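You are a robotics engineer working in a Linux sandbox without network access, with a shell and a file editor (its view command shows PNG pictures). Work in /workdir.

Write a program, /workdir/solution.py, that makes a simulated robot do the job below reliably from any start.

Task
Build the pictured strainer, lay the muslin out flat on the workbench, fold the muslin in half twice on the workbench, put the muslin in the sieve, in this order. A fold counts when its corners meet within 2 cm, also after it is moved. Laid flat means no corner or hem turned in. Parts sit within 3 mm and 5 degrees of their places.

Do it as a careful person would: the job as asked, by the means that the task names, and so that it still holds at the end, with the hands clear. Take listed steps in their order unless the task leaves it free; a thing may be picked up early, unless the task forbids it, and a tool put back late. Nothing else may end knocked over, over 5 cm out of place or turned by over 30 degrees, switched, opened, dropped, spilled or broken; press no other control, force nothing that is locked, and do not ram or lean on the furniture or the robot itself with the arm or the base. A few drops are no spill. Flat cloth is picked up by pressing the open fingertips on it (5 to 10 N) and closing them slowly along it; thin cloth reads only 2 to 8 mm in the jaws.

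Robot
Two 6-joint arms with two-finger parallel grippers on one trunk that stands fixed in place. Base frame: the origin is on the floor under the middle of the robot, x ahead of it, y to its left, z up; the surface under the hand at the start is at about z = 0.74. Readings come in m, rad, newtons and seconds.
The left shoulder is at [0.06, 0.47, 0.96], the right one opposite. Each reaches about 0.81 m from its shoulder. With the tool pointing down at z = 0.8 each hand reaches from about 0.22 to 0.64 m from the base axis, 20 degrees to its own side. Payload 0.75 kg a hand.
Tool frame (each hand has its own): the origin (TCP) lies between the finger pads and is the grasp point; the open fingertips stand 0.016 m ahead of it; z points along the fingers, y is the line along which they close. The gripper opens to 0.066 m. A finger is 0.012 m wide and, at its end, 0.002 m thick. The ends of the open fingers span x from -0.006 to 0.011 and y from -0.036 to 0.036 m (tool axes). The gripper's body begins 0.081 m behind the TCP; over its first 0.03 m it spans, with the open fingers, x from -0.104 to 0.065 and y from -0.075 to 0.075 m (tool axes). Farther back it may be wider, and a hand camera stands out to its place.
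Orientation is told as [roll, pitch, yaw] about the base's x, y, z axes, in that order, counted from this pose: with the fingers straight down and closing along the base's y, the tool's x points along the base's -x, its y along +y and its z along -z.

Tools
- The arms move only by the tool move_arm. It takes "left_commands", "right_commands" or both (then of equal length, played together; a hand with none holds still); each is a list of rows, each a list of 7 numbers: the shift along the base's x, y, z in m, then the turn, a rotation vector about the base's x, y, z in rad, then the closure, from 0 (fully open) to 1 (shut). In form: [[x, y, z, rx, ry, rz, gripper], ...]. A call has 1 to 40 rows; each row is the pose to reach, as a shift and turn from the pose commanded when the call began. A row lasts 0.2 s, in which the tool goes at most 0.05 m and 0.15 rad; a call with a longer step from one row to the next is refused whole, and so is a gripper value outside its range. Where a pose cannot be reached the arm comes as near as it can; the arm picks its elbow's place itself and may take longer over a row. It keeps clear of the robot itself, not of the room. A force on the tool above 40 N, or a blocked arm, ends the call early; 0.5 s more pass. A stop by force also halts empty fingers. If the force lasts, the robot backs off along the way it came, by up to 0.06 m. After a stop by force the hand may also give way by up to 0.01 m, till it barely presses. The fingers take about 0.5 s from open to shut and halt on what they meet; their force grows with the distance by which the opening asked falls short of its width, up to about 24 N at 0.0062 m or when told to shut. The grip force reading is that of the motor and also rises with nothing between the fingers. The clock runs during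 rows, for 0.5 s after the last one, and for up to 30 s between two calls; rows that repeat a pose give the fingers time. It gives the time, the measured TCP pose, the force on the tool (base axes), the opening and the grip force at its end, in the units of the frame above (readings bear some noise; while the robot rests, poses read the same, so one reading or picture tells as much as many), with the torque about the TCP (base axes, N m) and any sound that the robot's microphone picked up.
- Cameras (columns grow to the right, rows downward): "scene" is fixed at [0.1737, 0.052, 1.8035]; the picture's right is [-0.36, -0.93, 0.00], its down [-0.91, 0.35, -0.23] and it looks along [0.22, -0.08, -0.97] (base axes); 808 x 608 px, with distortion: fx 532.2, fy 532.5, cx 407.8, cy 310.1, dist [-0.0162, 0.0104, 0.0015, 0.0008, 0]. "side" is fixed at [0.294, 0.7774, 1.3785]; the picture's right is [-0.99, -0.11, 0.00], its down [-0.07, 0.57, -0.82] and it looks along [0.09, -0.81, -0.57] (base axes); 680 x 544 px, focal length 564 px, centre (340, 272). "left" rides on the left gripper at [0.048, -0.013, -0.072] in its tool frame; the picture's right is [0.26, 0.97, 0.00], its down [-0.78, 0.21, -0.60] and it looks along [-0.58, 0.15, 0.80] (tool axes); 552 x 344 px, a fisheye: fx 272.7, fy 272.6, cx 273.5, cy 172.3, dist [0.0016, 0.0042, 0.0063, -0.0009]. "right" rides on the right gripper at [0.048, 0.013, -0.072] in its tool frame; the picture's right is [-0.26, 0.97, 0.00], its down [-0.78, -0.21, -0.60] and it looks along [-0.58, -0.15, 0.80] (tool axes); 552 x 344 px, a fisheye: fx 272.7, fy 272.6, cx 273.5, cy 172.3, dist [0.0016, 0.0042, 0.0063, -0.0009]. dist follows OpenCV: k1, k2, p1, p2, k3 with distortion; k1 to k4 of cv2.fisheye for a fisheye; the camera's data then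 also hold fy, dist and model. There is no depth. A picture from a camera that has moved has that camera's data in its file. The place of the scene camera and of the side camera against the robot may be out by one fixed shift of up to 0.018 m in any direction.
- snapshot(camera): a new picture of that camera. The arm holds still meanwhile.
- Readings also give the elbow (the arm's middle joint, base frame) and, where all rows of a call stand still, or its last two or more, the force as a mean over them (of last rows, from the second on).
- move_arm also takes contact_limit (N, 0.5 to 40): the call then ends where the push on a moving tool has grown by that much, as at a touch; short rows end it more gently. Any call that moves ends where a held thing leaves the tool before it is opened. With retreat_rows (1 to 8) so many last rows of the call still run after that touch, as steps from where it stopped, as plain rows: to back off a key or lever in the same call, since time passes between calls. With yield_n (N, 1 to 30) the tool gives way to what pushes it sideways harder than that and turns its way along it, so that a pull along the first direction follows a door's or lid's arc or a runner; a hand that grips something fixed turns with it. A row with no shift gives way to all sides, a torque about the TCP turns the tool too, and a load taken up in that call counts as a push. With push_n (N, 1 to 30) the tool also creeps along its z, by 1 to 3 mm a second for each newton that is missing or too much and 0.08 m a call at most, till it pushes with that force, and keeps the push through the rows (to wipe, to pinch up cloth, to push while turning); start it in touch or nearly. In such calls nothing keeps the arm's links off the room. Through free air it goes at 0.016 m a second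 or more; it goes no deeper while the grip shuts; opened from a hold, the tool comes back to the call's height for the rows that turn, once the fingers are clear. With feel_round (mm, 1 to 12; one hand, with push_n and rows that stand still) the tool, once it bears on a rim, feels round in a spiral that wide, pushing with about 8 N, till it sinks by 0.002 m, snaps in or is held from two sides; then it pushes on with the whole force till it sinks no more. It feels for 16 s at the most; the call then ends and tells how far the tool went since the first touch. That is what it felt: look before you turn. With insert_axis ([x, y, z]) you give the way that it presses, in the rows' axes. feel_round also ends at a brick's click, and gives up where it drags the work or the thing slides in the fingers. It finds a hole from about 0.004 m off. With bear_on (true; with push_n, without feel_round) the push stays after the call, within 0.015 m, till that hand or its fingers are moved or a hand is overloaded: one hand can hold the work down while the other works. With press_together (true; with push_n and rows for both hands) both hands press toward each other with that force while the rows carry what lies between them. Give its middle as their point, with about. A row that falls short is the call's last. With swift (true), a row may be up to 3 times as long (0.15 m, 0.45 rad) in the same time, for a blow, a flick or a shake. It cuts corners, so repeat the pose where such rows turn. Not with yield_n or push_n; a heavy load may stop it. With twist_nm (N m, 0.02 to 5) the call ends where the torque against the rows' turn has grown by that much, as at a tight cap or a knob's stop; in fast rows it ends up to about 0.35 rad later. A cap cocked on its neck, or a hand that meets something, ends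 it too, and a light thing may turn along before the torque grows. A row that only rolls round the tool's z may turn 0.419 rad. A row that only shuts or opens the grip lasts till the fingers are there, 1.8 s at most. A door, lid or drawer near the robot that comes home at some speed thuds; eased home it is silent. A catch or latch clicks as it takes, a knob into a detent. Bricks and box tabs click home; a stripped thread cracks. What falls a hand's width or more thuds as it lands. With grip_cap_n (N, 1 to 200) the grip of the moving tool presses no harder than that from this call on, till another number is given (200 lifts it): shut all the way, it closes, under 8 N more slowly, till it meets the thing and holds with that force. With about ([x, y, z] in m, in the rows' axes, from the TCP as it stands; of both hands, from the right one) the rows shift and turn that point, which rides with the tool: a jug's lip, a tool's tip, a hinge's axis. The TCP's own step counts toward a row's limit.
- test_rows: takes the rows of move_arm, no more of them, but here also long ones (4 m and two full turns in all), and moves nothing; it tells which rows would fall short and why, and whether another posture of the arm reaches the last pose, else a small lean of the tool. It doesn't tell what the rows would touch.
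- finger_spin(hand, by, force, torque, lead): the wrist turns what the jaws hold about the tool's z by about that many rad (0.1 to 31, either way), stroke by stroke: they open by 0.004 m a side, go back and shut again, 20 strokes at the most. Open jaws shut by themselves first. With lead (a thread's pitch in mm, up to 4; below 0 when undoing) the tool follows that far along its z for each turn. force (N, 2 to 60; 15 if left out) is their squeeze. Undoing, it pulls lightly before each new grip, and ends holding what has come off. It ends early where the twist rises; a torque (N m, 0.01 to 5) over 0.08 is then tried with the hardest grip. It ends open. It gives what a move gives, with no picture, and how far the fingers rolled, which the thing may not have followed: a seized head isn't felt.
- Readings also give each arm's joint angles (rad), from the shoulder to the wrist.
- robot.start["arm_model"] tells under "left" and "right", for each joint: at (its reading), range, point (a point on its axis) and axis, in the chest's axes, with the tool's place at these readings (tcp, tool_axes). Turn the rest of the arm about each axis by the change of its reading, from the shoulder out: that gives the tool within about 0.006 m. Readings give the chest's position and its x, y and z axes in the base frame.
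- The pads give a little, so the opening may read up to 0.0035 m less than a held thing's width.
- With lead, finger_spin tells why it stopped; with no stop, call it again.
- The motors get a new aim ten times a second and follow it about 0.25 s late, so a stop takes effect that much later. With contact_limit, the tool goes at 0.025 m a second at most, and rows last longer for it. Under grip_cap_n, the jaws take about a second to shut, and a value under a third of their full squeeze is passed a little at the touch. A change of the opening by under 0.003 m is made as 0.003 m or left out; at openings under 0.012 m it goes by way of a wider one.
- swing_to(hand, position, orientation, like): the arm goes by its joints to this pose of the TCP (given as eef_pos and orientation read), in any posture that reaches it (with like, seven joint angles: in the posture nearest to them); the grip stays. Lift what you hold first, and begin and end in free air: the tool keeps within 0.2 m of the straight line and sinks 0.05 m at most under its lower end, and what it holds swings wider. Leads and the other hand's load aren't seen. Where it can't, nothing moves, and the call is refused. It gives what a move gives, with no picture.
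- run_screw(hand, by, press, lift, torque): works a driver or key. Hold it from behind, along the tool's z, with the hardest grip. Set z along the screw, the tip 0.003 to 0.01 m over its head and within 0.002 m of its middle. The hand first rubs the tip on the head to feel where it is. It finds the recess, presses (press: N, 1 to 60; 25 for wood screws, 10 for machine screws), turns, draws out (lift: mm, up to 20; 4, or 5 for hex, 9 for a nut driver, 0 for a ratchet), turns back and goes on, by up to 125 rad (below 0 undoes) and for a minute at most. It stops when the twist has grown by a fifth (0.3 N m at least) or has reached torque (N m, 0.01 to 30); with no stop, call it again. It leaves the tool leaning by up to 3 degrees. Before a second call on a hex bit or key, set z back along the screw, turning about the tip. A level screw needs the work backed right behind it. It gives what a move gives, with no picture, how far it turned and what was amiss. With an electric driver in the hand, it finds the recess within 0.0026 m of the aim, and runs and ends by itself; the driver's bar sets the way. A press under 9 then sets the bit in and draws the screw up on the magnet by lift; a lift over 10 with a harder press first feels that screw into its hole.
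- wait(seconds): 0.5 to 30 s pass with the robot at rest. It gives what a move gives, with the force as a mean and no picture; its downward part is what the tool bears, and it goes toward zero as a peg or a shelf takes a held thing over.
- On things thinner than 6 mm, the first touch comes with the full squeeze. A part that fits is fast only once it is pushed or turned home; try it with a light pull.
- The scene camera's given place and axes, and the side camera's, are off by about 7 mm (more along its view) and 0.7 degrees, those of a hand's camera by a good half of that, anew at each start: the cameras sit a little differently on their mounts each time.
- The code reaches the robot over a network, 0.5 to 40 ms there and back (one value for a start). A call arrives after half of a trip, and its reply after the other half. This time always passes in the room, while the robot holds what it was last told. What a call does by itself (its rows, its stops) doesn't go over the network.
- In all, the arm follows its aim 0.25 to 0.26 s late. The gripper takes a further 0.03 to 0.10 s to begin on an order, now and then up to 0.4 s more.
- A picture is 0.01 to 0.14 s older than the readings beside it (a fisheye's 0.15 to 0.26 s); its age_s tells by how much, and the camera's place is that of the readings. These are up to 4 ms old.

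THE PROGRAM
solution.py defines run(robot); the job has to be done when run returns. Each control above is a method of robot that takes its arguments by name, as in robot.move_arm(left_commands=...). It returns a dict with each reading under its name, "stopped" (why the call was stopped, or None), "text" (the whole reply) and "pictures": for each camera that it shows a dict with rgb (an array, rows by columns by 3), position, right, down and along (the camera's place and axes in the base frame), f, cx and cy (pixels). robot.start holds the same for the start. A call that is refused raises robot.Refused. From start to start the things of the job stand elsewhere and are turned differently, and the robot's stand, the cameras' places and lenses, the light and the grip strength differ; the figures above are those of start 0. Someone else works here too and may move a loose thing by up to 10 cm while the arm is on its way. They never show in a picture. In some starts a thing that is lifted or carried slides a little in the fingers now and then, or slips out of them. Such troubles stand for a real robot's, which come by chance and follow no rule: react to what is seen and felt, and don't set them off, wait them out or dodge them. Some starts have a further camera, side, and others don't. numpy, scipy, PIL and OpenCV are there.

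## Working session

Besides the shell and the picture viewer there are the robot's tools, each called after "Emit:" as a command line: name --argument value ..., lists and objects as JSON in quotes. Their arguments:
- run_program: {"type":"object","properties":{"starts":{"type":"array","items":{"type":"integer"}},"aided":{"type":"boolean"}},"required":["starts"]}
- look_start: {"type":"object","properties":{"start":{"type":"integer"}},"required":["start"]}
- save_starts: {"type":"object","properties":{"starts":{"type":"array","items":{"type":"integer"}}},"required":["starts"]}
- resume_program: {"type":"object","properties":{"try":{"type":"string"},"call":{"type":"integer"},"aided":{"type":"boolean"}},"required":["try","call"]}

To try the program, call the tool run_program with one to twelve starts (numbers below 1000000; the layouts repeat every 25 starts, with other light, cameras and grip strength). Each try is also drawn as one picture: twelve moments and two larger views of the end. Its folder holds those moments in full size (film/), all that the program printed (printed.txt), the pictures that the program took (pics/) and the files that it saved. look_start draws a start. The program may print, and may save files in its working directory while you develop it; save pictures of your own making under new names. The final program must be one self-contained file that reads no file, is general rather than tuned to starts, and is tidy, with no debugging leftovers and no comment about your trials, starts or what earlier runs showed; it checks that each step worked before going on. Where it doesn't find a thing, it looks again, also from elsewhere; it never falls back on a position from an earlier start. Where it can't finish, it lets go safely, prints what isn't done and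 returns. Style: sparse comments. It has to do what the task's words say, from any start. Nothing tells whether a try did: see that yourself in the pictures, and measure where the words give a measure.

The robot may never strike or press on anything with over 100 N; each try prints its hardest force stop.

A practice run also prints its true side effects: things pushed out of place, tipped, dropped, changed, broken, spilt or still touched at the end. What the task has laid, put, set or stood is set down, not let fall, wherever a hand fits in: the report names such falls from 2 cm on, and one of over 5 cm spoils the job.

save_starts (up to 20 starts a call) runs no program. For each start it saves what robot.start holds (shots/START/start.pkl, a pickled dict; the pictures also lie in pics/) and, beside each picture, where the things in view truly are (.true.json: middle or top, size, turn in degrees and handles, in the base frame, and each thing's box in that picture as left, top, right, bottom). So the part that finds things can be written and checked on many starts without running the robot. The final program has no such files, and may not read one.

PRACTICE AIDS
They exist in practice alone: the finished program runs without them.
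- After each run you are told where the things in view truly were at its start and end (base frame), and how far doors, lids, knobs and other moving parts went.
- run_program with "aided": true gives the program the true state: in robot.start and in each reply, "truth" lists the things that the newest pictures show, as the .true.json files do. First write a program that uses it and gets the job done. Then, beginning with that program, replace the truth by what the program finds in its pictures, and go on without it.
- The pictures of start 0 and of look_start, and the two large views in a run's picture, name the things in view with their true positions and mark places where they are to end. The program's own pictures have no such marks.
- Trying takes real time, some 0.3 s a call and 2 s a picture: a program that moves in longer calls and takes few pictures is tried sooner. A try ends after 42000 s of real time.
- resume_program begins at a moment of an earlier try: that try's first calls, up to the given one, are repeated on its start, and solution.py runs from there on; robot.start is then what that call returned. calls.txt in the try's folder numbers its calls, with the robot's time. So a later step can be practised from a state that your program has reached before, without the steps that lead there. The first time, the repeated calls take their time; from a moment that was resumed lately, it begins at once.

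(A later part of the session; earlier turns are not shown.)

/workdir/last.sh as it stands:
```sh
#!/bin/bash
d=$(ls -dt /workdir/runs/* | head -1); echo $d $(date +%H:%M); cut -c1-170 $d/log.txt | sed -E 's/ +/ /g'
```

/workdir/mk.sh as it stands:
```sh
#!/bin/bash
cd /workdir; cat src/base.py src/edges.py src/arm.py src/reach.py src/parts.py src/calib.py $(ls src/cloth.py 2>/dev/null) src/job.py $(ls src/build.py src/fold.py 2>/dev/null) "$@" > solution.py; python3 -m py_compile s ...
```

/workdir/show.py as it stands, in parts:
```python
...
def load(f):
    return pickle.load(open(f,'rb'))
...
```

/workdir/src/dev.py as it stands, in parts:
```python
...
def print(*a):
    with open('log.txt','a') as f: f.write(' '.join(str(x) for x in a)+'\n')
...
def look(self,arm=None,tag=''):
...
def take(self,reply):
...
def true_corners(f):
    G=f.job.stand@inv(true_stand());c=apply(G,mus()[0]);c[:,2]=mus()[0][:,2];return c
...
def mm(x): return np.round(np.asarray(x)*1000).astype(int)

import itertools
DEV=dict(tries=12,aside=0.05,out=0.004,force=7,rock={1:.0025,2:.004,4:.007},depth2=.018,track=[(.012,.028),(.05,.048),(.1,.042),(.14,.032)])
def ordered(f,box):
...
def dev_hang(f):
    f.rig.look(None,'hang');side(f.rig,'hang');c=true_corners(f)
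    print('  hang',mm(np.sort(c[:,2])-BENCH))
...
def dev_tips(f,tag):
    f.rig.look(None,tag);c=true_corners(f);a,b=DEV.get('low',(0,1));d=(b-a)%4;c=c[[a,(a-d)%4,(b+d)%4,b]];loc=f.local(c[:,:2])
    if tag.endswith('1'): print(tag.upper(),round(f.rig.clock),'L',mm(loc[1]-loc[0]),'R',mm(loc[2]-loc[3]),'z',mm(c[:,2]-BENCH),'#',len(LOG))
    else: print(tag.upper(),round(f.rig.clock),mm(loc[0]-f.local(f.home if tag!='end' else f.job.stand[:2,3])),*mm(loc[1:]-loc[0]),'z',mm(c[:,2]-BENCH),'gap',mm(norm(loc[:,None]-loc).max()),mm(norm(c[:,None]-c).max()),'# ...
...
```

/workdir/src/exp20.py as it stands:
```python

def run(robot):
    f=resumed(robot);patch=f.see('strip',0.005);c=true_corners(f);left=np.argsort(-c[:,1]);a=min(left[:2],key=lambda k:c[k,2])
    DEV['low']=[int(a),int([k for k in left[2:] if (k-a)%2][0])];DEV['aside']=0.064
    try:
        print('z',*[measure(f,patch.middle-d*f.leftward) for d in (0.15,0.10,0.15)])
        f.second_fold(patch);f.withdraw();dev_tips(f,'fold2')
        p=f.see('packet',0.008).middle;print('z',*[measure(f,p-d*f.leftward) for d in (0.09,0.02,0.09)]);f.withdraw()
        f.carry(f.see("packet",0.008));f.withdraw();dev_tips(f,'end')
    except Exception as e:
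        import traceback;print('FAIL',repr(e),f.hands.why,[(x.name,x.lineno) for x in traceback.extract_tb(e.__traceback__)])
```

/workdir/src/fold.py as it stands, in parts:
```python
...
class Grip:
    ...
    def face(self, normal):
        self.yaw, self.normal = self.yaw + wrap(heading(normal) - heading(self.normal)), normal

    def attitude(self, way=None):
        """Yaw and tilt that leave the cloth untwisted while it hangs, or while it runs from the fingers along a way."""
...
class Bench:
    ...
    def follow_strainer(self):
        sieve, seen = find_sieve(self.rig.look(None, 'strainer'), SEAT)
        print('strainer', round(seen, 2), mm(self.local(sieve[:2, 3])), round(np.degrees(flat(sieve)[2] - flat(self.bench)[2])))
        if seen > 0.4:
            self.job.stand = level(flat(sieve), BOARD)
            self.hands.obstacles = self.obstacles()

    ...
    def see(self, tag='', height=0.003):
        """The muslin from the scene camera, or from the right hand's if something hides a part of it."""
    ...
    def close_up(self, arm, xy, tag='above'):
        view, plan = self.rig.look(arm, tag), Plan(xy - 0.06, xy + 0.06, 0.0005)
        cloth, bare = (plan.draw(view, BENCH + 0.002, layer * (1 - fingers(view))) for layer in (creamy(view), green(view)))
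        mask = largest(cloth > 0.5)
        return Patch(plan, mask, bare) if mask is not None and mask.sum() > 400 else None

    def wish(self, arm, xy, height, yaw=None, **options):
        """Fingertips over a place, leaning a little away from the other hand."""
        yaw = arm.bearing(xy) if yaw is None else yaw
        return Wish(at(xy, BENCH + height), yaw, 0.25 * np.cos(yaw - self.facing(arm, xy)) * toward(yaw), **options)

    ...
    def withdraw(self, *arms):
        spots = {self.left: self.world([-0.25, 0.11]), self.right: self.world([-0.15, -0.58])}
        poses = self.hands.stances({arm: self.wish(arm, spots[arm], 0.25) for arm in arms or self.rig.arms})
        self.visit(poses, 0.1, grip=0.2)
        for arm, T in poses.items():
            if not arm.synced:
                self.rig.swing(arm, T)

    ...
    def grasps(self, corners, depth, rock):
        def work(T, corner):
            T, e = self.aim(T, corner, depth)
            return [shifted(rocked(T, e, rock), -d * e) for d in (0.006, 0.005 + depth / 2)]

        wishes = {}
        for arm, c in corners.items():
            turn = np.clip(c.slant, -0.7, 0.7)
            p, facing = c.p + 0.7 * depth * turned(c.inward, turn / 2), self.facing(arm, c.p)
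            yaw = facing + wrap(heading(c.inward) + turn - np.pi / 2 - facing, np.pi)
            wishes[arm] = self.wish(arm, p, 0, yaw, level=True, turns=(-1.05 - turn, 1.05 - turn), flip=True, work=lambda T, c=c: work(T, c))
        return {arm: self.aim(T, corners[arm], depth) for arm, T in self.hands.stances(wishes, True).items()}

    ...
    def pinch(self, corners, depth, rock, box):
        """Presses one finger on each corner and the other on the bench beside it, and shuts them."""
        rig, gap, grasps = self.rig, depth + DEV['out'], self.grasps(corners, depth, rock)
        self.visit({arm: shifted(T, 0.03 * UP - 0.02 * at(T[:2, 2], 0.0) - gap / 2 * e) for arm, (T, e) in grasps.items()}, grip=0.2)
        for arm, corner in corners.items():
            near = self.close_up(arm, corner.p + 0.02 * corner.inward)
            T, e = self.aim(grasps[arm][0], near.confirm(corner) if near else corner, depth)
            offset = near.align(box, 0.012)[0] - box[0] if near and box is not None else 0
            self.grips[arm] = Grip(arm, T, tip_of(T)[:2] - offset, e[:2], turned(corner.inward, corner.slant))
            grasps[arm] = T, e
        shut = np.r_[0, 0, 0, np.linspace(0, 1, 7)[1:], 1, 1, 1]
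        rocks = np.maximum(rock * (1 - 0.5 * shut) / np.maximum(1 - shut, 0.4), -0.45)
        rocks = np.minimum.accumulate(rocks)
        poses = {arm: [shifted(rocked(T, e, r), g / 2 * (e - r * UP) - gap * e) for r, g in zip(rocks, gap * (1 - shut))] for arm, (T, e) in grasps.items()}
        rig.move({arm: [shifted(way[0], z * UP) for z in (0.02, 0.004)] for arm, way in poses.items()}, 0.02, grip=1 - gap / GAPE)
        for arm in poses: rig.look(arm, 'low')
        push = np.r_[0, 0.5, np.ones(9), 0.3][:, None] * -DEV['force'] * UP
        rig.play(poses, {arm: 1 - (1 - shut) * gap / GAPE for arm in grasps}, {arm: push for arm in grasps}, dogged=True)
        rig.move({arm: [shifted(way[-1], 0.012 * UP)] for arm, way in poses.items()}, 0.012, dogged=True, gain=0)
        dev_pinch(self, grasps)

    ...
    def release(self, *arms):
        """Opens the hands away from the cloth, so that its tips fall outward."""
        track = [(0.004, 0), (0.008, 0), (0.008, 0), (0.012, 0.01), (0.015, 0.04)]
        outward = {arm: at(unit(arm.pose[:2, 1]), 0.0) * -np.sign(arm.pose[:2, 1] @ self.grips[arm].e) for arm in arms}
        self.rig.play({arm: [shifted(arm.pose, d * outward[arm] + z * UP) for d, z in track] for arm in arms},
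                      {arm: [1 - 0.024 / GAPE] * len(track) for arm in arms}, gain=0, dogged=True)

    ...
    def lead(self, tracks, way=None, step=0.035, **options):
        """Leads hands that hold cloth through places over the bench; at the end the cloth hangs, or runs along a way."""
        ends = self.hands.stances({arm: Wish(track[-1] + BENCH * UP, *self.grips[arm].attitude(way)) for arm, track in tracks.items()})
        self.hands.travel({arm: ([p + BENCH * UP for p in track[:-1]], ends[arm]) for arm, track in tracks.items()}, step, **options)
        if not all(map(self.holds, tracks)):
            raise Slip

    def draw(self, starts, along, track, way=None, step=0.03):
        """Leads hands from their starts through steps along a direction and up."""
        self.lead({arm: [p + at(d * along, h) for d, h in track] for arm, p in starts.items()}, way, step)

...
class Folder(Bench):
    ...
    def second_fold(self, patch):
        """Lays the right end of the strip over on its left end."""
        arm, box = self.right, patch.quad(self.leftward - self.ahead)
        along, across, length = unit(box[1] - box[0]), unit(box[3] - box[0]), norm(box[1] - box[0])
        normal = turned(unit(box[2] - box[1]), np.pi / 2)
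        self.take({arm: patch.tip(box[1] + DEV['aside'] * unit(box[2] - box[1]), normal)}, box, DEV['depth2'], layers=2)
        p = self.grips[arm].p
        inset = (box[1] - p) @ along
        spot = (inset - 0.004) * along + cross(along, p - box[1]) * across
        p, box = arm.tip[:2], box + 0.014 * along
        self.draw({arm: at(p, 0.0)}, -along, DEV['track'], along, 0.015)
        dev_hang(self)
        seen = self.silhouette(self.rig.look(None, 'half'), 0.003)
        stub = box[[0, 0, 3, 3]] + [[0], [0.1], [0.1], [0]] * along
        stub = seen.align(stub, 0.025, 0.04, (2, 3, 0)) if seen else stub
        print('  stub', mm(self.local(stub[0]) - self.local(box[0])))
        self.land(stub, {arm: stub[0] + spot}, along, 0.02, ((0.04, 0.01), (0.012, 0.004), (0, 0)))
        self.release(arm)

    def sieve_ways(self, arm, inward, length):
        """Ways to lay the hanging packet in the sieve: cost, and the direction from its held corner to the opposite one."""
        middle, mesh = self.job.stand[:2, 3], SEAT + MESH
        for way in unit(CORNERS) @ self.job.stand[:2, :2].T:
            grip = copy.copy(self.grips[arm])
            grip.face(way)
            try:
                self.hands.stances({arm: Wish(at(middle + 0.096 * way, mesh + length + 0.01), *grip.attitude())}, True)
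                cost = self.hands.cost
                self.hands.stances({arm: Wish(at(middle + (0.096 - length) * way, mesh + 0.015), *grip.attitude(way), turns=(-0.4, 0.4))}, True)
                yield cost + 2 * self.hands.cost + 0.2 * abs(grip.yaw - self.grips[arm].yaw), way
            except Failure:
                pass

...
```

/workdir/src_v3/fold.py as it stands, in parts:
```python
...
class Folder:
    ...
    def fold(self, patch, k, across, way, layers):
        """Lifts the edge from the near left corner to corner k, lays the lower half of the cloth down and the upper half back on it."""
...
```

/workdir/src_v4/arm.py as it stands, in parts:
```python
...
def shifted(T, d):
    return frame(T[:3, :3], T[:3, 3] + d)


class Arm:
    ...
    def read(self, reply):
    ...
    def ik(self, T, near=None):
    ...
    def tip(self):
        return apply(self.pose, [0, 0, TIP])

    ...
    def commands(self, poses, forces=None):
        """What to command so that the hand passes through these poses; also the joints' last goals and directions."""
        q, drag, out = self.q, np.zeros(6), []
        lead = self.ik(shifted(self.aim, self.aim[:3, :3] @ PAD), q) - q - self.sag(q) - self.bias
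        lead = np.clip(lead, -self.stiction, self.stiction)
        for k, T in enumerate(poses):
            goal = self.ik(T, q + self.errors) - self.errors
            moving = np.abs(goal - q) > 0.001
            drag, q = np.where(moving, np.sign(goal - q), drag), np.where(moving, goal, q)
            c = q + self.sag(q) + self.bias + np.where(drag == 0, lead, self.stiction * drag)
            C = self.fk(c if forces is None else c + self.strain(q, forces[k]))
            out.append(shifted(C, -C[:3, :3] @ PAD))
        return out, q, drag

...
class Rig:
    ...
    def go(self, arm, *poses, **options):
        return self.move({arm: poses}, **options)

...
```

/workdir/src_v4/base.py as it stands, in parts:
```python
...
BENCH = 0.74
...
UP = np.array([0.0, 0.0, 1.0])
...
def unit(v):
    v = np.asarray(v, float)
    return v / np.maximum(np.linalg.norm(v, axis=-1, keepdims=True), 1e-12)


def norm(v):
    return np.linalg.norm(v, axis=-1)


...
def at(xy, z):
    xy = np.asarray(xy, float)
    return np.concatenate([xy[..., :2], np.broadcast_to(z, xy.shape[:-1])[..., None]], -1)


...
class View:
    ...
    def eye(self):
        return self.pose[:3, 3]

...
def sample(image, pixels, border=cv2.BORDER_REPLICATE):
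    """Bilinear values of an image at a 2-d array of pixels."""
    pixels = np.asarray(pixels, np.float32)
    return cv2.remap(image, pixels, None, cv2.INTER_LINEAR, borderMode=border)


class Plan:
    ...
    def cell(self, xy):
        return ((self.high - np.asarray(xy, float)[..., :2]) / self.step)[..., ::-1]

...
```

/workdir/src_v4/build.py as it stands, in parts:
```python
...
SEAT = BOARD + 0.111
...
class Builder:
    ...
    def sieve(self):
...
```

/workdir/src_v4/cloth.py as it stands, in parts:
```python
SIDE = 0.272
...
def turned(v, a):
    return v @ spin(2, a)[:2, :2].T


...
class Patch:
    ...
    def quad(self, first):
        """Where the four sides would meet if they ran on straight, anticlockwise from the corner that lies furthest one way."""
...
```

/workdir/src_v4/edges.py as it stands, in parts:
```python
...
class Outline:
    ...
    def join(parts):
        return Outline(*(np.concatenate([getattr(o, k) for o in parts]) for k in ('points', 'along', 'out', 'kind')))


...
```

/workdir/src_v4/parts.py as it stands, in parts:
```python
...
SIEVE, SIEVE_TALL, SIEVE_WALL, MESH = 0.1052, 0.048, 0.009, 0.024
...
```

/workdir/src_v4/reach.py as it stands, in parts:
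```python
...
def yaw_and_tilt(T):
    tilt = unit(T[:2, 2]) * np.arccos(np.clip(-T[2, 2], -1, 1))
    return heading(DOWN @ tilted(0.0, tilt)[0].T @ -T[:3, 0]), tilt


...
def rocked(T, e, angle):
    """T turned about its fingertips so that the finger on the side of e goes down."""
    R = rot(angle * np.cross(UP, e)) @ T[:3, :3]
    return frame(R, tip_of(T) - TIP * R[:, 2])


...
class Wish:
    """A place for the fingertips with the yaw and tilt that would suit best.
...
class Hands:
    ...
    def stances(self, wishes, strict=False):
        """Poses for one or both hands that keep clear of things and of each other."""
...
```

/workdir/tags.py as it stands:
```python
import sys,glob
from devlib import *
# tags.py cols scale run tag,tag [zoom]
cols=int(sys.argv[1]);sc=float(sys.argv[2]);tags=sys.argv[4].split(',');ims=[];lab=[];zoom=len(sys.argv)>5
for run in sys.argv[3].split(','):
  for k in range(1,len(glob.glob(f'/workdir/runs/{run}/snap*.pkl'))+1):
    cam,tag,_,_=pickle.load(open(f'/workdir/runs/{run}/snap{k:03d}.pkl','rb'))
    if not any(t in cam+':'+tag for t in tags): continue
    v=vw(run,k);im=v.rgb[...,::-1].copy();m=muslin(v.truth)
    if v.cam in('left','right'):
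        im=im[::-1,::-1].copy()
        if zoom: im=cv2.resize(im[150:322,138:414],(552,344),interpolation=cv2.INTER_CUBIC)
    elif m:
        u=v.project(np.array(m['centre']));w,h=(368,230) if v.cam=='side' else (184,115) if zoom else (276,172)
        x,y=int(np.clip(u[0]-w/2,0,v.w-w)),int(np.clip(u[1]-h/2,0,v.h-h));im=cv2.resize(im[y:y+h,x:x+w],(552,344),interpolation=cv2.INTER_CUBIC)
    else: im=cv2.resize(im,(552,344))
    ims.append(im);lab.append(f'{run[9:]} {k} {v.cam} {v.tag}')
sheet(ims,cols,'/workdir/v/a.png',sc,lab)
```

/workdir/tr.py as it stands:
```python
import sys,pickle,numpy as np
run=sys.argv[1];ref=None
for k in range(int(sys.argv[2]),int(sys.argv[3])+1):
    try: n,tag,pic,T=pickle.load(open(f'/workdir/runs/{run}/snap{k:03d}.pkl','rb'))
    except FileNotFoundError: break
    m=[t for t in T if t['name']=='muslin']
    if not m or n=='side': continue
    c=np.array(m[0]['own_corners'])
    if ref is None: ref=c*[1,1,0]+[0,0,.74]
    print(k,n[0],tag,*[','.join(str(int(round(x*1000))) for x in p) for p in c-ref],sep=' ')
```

View /workdir/v/a.png

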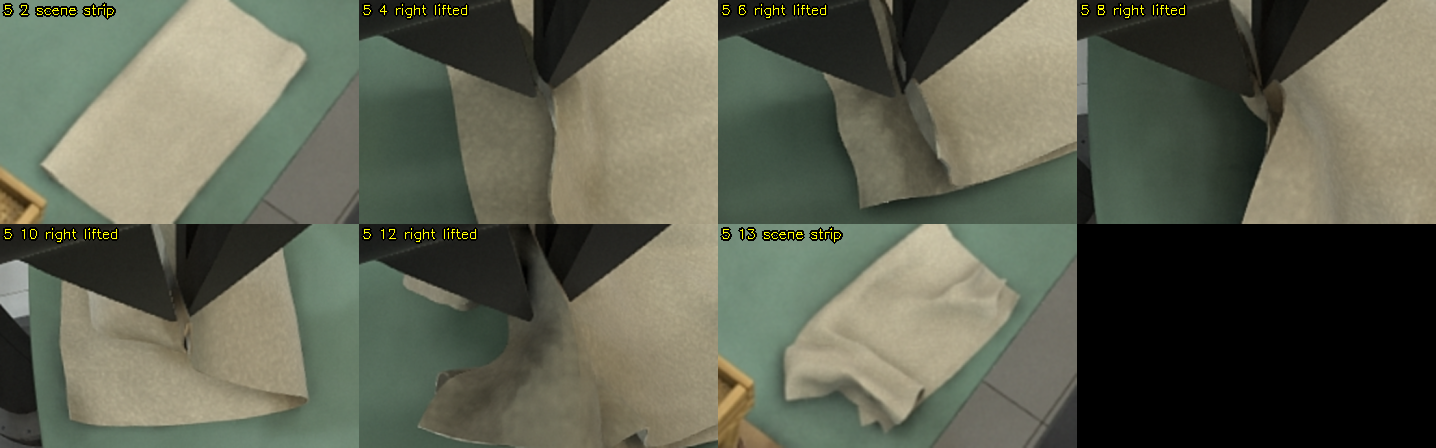

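```bash
cd /workdir
python3 - <<'E'
s=open('src/arm.py').read()
s=s.replace('''            moving = np.abs(goal - q) > 0.001
            drag, q = np.where(moving, np.sign(goal - q), drag), np.where(moving, goal, q)
''','''            ahead = goal if forces is None else self.ik(shifted(T, 0.002 * unit(forces[k] - 1e-6 * UP)), q + self.errors) - self.errors
            drag, q = np.where(np.abs(ahead - q) > 0.001, np.sign(ahead - q), drag), np.where(np.abs(goal - q) > 0.001, goal, q)
''')
open('src/arm.py','w').write(s)
s=open('src/fold.py').read()
s=s.replace('''        rocks = np.maximum(rock * (1 - 0.5 * shut) / np.maximum(1 - shut, 0.4), -0.45)
        rocks = np.minimum.accumulate(rocks)
        poses = {arm: [shifted(rocked(T, e, r), g / 2 * (e - r * UP) - gap * e) for r, g in zip(rocks, gap * (1 - shut))] for arm, (T, e) in grasps.items()}
''','''        poses = {arm: [shifted(rocked(T, e, rock), g / 2 * (e - rock * UP) - gap * e) for g in gap * (1 - shut)] for arm, (T, e) in grasps.items()}
''')
s=s.replace("def wish(self, arm, xy, height, yaw=None, **options):","def wish(self, arm, xy, height, yaw=None, lean=0.25, **options):").replace("yaw, 0.25 * np.cos(yaw","yaw, lean * np.cos(yaw")
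s=s.replace("self.wish(arm, p, 0, yaw, level=True","self.wish(arm, p, 0, yaw, 0.0, level=True")
s=s.replace("for d in (0.006, 0.005 + depth / 2)]","for d in (depth / 2, 0.004 + depth)]")
open('src/fold.py','w').write(s)
d=open('src/dev.py').read()
d=d.replace("force=7,rock={1:.0025,2:.004,4:.007},depth2=.018","force=9,rock={1:.0025,2:.003,4:.0045},depth2=.021")
open('src/dev.py','w').write(d)
e=open('src/exp20.py').read()
e='\n'.join(l for l in e.split('\n') if 'measure' not in l)
open('src/exp20.py','w').write(e)
E
./mk.sh src/dev.py src/exp20.py
```

```text
(no output)
```

Emit:
resume_program --try "031_start5" --call 323 --aided true

```text
start 5: the program ran to its end; ended at 470 s after 42 calls; force stops 0; side effects: none; picture: runs/038_start5/film.png
truly, at the start (base frame, m): bamboo leg middle [0.338, 0.324, 0.81], turned 89.0 degrees; bamboo leg middle [0.336, 0.264, 0.81], turned 89.0 degrees; bamboo leg middle [0.335, 0.204, 0.81], turned 89.0 degrees; bamboo leg middle [0.334, 0.144, 0.81], turned 89.0 degrees; sieve middle [0.551, 0.4, 0.772], turned 178.0 degrees; muslin middle [0.461, -0.12, 0.76], its own corners [[0.552, -0.113, 0.741], [0.5, -0.052, 0.741], [0.399, -0.062, 0.741], [0.477, -0.2, 0.741]], 21% lying open; workbench top [0.599, -0.096, 0.74], turned 89.0 degrees; sieve top [0.551, 0.4, 0.772], turned -2.0 degrees; drip stand middle [0.495, 0.171, 0.771], turned -91.0 degrees; parts board middle [0.462, 0.292, 0.75], turned -91.0 degrees; basket middle [0.374, -0.462, 0.765], turned -91.0 degrees
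truly, at the end (base frame, m): bamboo leg middle [0.58, 0.261, 0.816], turned 114.0 degrees; bamboo leg middle [0.401, 0.088, 0.816], turned 51.0 degrees; bamboo leg middle [0.404, 0.264, 0.816], turned 108.0 degrees; sieve middle [0.491, 0.174, 0.883], turned 179.0 degrees; muslin middle [0.484, 0.167, 0.894], its own corners [[0.556, 0.238, 0.896], [0.542, 0.239, 0.887], [0.374, 0.191, 0.875], [0.543, 0.229, 0.884]], 30% lying open; workbench top [0.599, -0.096, 0.74], turned 89.0 degrees; sieve top [0.491, 0.174, 0.883], turned 89.0 degrees; basket middle [0.374, -0.462, 0.765], turned -91.0 degrees; parts board middle [0.462, 0.292, 0.75], turned -91.0 degrees; steel platter middle [0.549, -0.465, 0.752], turned -91.0 degrees; drip stand middle [0.491, 0.174, 0.771], turned -91.0 degrees; small balance middle [0.482, -0.679, 0.772], turned -91.0 degrees; yellow key middle [0.403, -0.727, 0.773], slid to -0.0 (shut 0.0, open 0.002)
truly, parts that move: yellow key slides from 0 (shut) to 2 (open) mm: -0 at the start, -0 to -0 on the way, -0 at the end
```

```bash
cd /workdir; ./last.sh; python3 tr.py 038_start5 3 18 | grep -E "pinched|half|land|fold2"; python3 tags.py 4 0.65 038_start5 pinched,half,land,fold2,left:above,side:hang,end
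```

```text
/workdir/runs/038_start5 01:37
strainer 0.56 [-3 1] 1
 pinch r2.0 t49 s0 # 5
 hang [ 1 12 41 44]
 stub [1 0]
 land [0 1]
 land [0 1]
 land [0 1]
FOLD2 443 [ 15 -13] [-1 -1] [6 1] [ 0 -7] z [ 1 2 10 8] gap 10 11 # 12
strainer 0.58 [-3 1] 1
 pinch l2.5 t4 s0 # 17
 carry left [-0.7 -0.7]
 hang [143 352 355 363]
END 470 [-117 14] [168 43] [181 52] [167 53] z [135 144 156 147] gap 188 189 # 20
5 r pinched 1,-14,19 0,-12,19 2,-11,1 2,-13,12
8 s half 10,132,43 10,130,41 2,-12,1 2,-13,12
9 r land 16,202,42 15,200,39 2,-12,1 2,-13,12
10 r land 16,231,37 16,228,34 2,-12,1 2,-12,12
11 r land 16,249,30 16,245,26 2,-8,1 2,-9,9
12 s fold2 16,261,10 13,250,8 2,-8,1 1,-9,2
17 l pinched 10,267,19 8,258,8 2,-5,0 -2,-7,4
```

View /workdir/v/a.png

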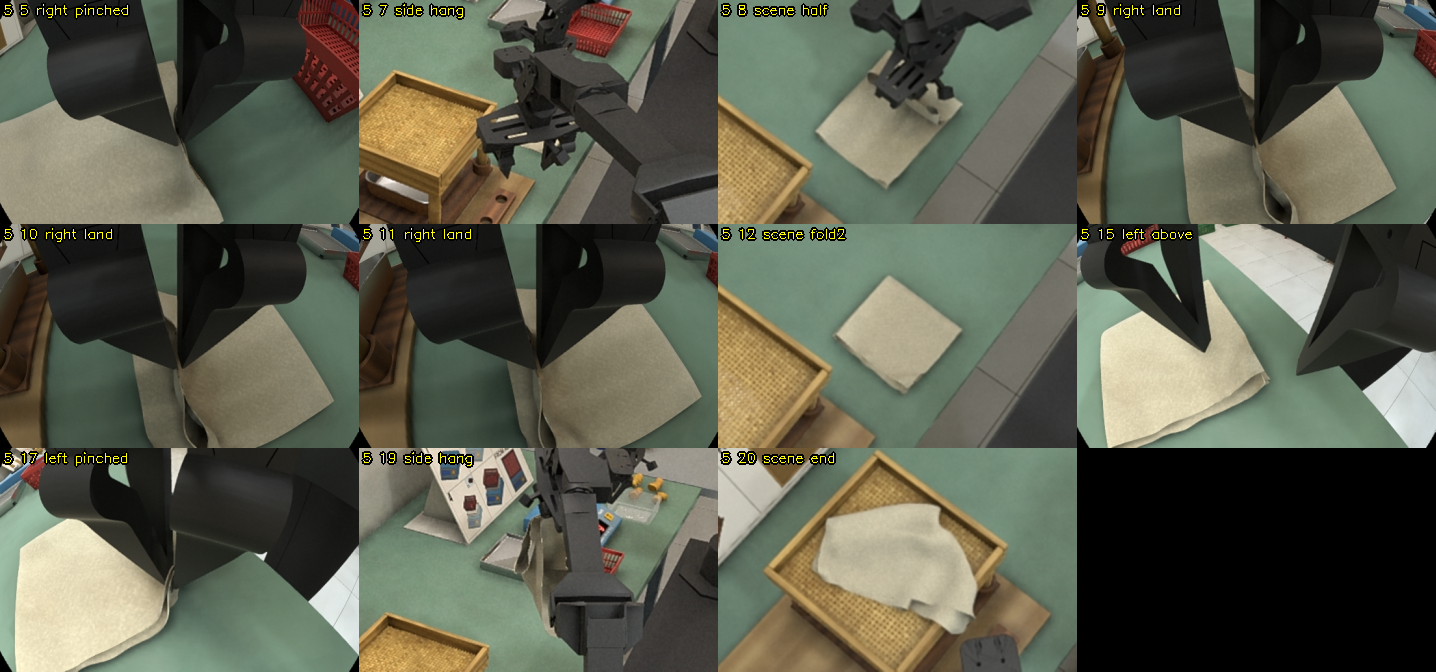

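```bash
cd /workdir
python3 - <<'E'
import json,numpy as np
rows=[]
for n in range(25):
    T={t['name']:t for t in json.load(open(f'/workdir/shots/{n}/pics/000_scene.true.json'))['things']};S=T['drip stand']
    c=np.array(S['centre'][:2]);a=np.radians((S['yaw']+45)%90-45);R=np.array([[np.cos(a),-np.sin(a)],[np.sin(a),np.cos(a)]])
    W=lambda u,w:c+R@[u,w];L=np.array([.06,.47]);Rr=np.array([.06,-.47]);d=lambda p,s:int(1000*np.linalg.norm(p-s))
    rows.append((d(c,Rr),n,int(c[0]*1000),int(c[1]*1000),int(np.degrees(a)),'Lsieve',d(c,L),'Lhome',d(W(-.21,-.14),L),'Lmid',d(W(-.145,-.14),L),'Rmid',d(W(-.145,-.14),Rr)))
for r in sorted(rows): print(*r)
E
```

```text
604 9 475 -30 -5 Lsieve 649 Lhome 650 Lmid 677 Rmid 405
634 6 486 0 4 Lsieve 634 Lhome 664 Lmid 684 Rmid 432
642 15 504 -5 3 Lsieve 650 Lhome 670 Lmid 693 Rmid 441
643 12 501 -1 -4 Lsieve 645 Lhome 635 Lmid 665 Rmid 444
653 0 478 32 1 Lsieve 605 Lhome 618 Lmid 642 Rmid 452
663 1 543 -15 -5 Lsieve 684 Lhome 660 Lmid 693 Rmid 462
665 22 503 27 -6 Lsieve 626 Lhome 601 Lmid 634 Rmid 468
668 7 499 34 2 Lsieve 618 Lhome 628 Lmid 653 Rmid 467
672 19 484 52 1 Lsieve 595 Lhome 601 Lmid 627 Rmid 472
673 8 505 36 -3 Lsieve 621 Lhome 607 Lmid 637 Rmid 474
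678 18 472 69 2 Lsieve 574 Lhome 586 Lmid 609 Rmid 478
685 3 550 10 0 Lsieve 672 Lhome 662 Lmid 692 Rmid 484
697 24 491 79 -1 Lsieve 581 Lhome 570 Lmid 599 Rmid 499
709 10 474 106 2 Lsieve 551 Lhome 552 Lmid 578 Rmid 510
712 21 469 113 3 Lsieve 542 Lhome 548 Lmid 572 Rmid 513
731 13 472 135 6 Lsieve 531 Lhome 541 Lmid 565 Rmid 531
733 4 491 123 3 Lsieve 553 Lhome 547 Lmid 574 Rmid 533
738 17 491 130 6 Lsieve 548 Lhome 554 Lmid 579 Rmid 537
759 23 497 151 7 Lsieve 541 Lhome 542 Lmid 567 Rmid 558
774 5 495 171 -1 Lsieve 527 Lhome 488 Lmid 522 Rmid 579
786 20 496 184 -2 Lsieve 521 Lhome 473 Lmid 508 Rmid 592
788 11 497 186 1 Lsieve 521 Lhome 485 Lmid 518 Rmid 591
800 14 505 195 0 Lsieve 523 Lhome 476 Lmid 512 Rmid 604
805 16 494 208 2 Lsieve 506 Lhome 468 Lmid 502 Rmid 608
848 2 543 228 -3 Lsieve 540 Lhome 456 Lmid 499 Rmid 655
```

```bash
cd /workdir; python3 - <<'E'
s=open('src/fold.py').read()
a=s.index("    def sieve_ways(")
s=s[:a]+'''    def take_stack(self, arm, corner, box=None):
        """Pinches all layers at an edge: lifts it a little, and tries again if any cloth stays on the bench."""
        for attempt in range(5):
            self.take({arm: corner}, box, DEV['depth2'], layers=2)
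            p, e = arm.tip[:2], self.grips[arm].e
            start = arm.pose
            self.rig.go(arm, shifted(start, at(0.018 * e, 0.02)), step=0.012)
            near = self.close_up(arm, p, 'lifted')
            probes = p + np.mgrid[-0.004:0.008:7j, -0.012:0.012:9j].T @ [e, turned(e, np.pi / 2)]
            left, bare = (sample(layer, near.plan.cell(probes)).mean() for layer in (near.mask, near.bare))
            print('  lifted', arm.name[0], round(norm(yaw_and_tilt(start)[1]), 2), 'left', round(left, 2), 'bare', round(bare, 2), mm(true_corners(self)[:, 2] - BENCH))
            if left < 0.25 * bare and not DEV.get('back'):
                return
            self.rig.go(arm, shifted(start, -0.002 * UP), step=0.012)
            self.release(arm)
            if DEV.get('back'):
                return
            corner = self.close_up(arm, p).tip(p, corner.inward)
        raise Slip

    def sieve_ways(self, arm, length):
        """Ways to lay the hanging packet in the sieve: cost, and the direction from its held edge to the opposite one."""
        middle, mesh = self.job.stand[:2, 3], SEAT + MESH
        for way in np.r_[np.eye(2), -np.eye(2)] @ self.job.stand[:2, :2].T:
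            grip = copy.copy(self.grips[arm])
            grip.face(way)
            try:
                self.hands.stances({arm: Wish(at(middle + length / 2 * way, mesh + length + 0.01), *grip.attitude())}, True)
                cost = self.hands.cost
                self.hands.stances({arm: Wish(at(middle - length / 2 * way, mesh + 0.015), *grip.attitude(way), turns=(-0.4, 0.4))}, True)
                yield cost + 2 * self.hands.cost + 0.2 * abs(grip.yaw - self.grips[arm].yaw), way
            except Failure:
                pass

    def carry(self, patch):
        """Takes the packet by the middle of an open edge and lays it in the sieve."""
        box = patch.quad(self.leftward - self.ahead)
        corner = patch.tip(box[0] + 0.06 * unit(box[1] - box[0]), turned(unit(box[1] - box[0]), np.pi / 2))
        self.follow_strainer()
        middle, mesh, length = self.job.stand[:2, 3], SEAT + MESH - BENCH, SIDE / 2 - 0.012
        arm = self.left
        self.take_stack(arm, corner)
        way = min(self.sieve_ways(arm, length), key=lambda option: option[0])[1]
        print('  carry', arm.name, np.round(way, 1))
        self.lead({arm: [at(arm.tip[:2] + 0.02 * corner.inward, 0.08), at(arm.tip[:2] + 0.04 * corner.inward, mesh + length + 0.05)]}, None, 0.03)
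        dev_hang(self)
        self.grips[arm].face(way)
        start = {arm: at(middle + (length / 2 + 0.004) * way, mesh)}
        self.draw(start, -way, [(0, length + 0.05), (0, length + 0.02)])
        dev_hang(self)
        self.draw(start, -way, [(0.004, length), (0.03, length - 0.012), (0.65 * length, 0.5 * length), (length, 0.018)], way, 0.02)
        self.rig.look(arm, 'laid')
        self.release(arm)
'''
s=s.replace("self.take({arm: patch.tip(box[1] + DEV['aside'] * unit(box[2] - box[1]), normal)}, box, DEV['depth2'], layers=2)","self.take_stack(arm, patch.tip(box[1] + DEV['aside'] * unit(box[2] - box[1]), normal), box)")
s=s.replace("p, box = arm.tip[:2], box + 0.014 * along","p, box = arm.tip[:2] + 0.018 * along, box + 0.014 * along")
open('src/fold.py','w').write(s)
d=open('src/dev.py').read()
d=d.replace("2:.003,","2:.0025,").replace("(.012,.028),","")
open('src/dev.py','w').write(d)
e=open('src/exp20.py').read()
e=e.replace("        f.carry(",'''        DEV['back']=1
        for arm,k,d in ((f.right,3,0.06),(f.right,1,0.1)):
            patch=f.see('packet',0.008);box=patch.quad(f.leftward-f.ahead);v=unit(box[k]-box[0])
            try: f.take_stack(arm,patch.tip(box[0]+d*v,turned(v,(2-k)*np.pi/2)))
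            except Slip: print('SLIP',f.hands.why)
            f.withdraw(arm);dev_tips(f,'fold2')
        DEV['back']=0
        f.carry(''')
open('src/exp20.py','w').write(e)
E
./mk.sh src/dev.py src/exp20.py; grep -n "def sample" -A4 src/base.py
```

```text
136:def sample(image, pixels, border=cv2.BORDER_REPLICATE):
137-    """Bilinear values of an image at a 2-d array of pixels."""
138-    pixels = np.asarray(pixels, np.float32)
139-    return cv2.remap(image, pixels, None, cv2.INTER_LINEAR, borderMode=border)
140-
```

Emit:
resume_program --try "031_start5" --call 323 --aided true

```text
start 5: the program ran to its end; ended at 486 s after 65 calls; force stops 0; side effects: none; picture: runs/039_start5/film.png
truly, at the start (base frame, m): bamboo leg middle [0.338, 0.324, 0.81], turned 89.0 degrees; bamboo leg middle [0.336, 0.264, 0.81], turned 89.0 degrees; bamboo leg middle [0.335, 0.204, 0.81], turned 89.0 degrees; bamboo leg middle [0.334, 0.144, 0.81], turned 89.0 degrees; sieve middle [0.551, 0.4, 0.772], turned 178.0 degrees; muslin middle [0.461, -0.12, 0.76], its own corners [[0.552, -0.113, 0.741], [0.5, -0.052, 0.741], [0.399, -0.062, 0.741], [0.477, -0.2, 0.741]], 21% lying open; workbench top [0.599, -0.096, 0.74], turned 89.0 degrees; sieve top [0.551, 0.4, 0.772], turned -2.0 degrees; drip stand middle [0.495, 0.171, 0.771], turned -91.0 degrees; parts board middle [0.462, 0.292, 0.75], turned -91.0 degrees; basket middle [0.374, -0.462, 0.765], turned -91.0 degrees
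truly, at the end (base frame, m): bamboo leg middle [0.58, 0.261, 0.816], turned 114.0 degrees; bamboo leg middle [0.401, 0.088, 0.816], turned 51.0 degrees; bamboo leg middle [0.404, 0.264, 0.816], turned 108.0 degrees; sieve middle [0.491, 0.174, 0.883], turned 179.0 degrees; muslin middle [0.358, -0.195, 0.742], its own corners [[0.293, -0.326, 0.742], [0.283, -0.315, 0.75], [0.311, -0.05, 0.741], [0.308, -0.058, 0.749]], 50% lying open; workbench top [0.599, -0.096, 0.74], turned 89.0 degrees; sieve top [0.491, 0.174, 0.883], turned 89.0 degrees; basket middle [0.374, -0.462, 0.765], turned -91.0 degrees; steel platter middle [0.549, -0.465, 0.752], turned -91.0 degrees; parts board middle [0.462, 0.292, 0.75], turned -91.0 degrees; drip stand middle [0.491, 0.174, 0.771], turned -91.0 degrees; small balance middle [0.482, -0.679, 0.772], turned -91.0 degrees; yellow key middle [0.403, -0.727, 0.773], slid to -0.0 (shut 0.0, open 0.002)
truly, parts that move: yellow key slides from 0 (shut) to 2 (open) mm: -0 at the start, -0 to -0 on the way, -0 at the end
```

```bash
cd /workdir; ./last.sh | grep -v land; python3 tags.py 4 0.65 039_start5 lifted,fold2,laid,side:hang,end
```

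```text
/workdir/runs/039_start5 01:46
strainer 0.58 [-3 1] 1
 pinch r2.2 t50 s0 # 5
 lifted r 0.1 left 0.0 bare 0.0 [40 34 1 12]
 pinch r1.6 t43 s0 # 10
 lifted r 0.1 left 0.74 bare 0.0 [23 11 1 11]
 pinch r1.8 t42 s-29 # 15
 lifted r 0.1 left 0.14 bare 0.0 [49 16 1 9]
 pinch r0.0 t61 s52 # 20
 pinch r0.0 t35 s-52 # 23
 pinch r0.0 t29 s-57 # 26
FAIL Slip() (np.float64(1.0), [(np.float64(0.0), None), (np.float64(0.0), np.float64(0.03177327383107266))]) [('run', 2292), ('second_fold', 2095), ('take_stack', 2112), 
```

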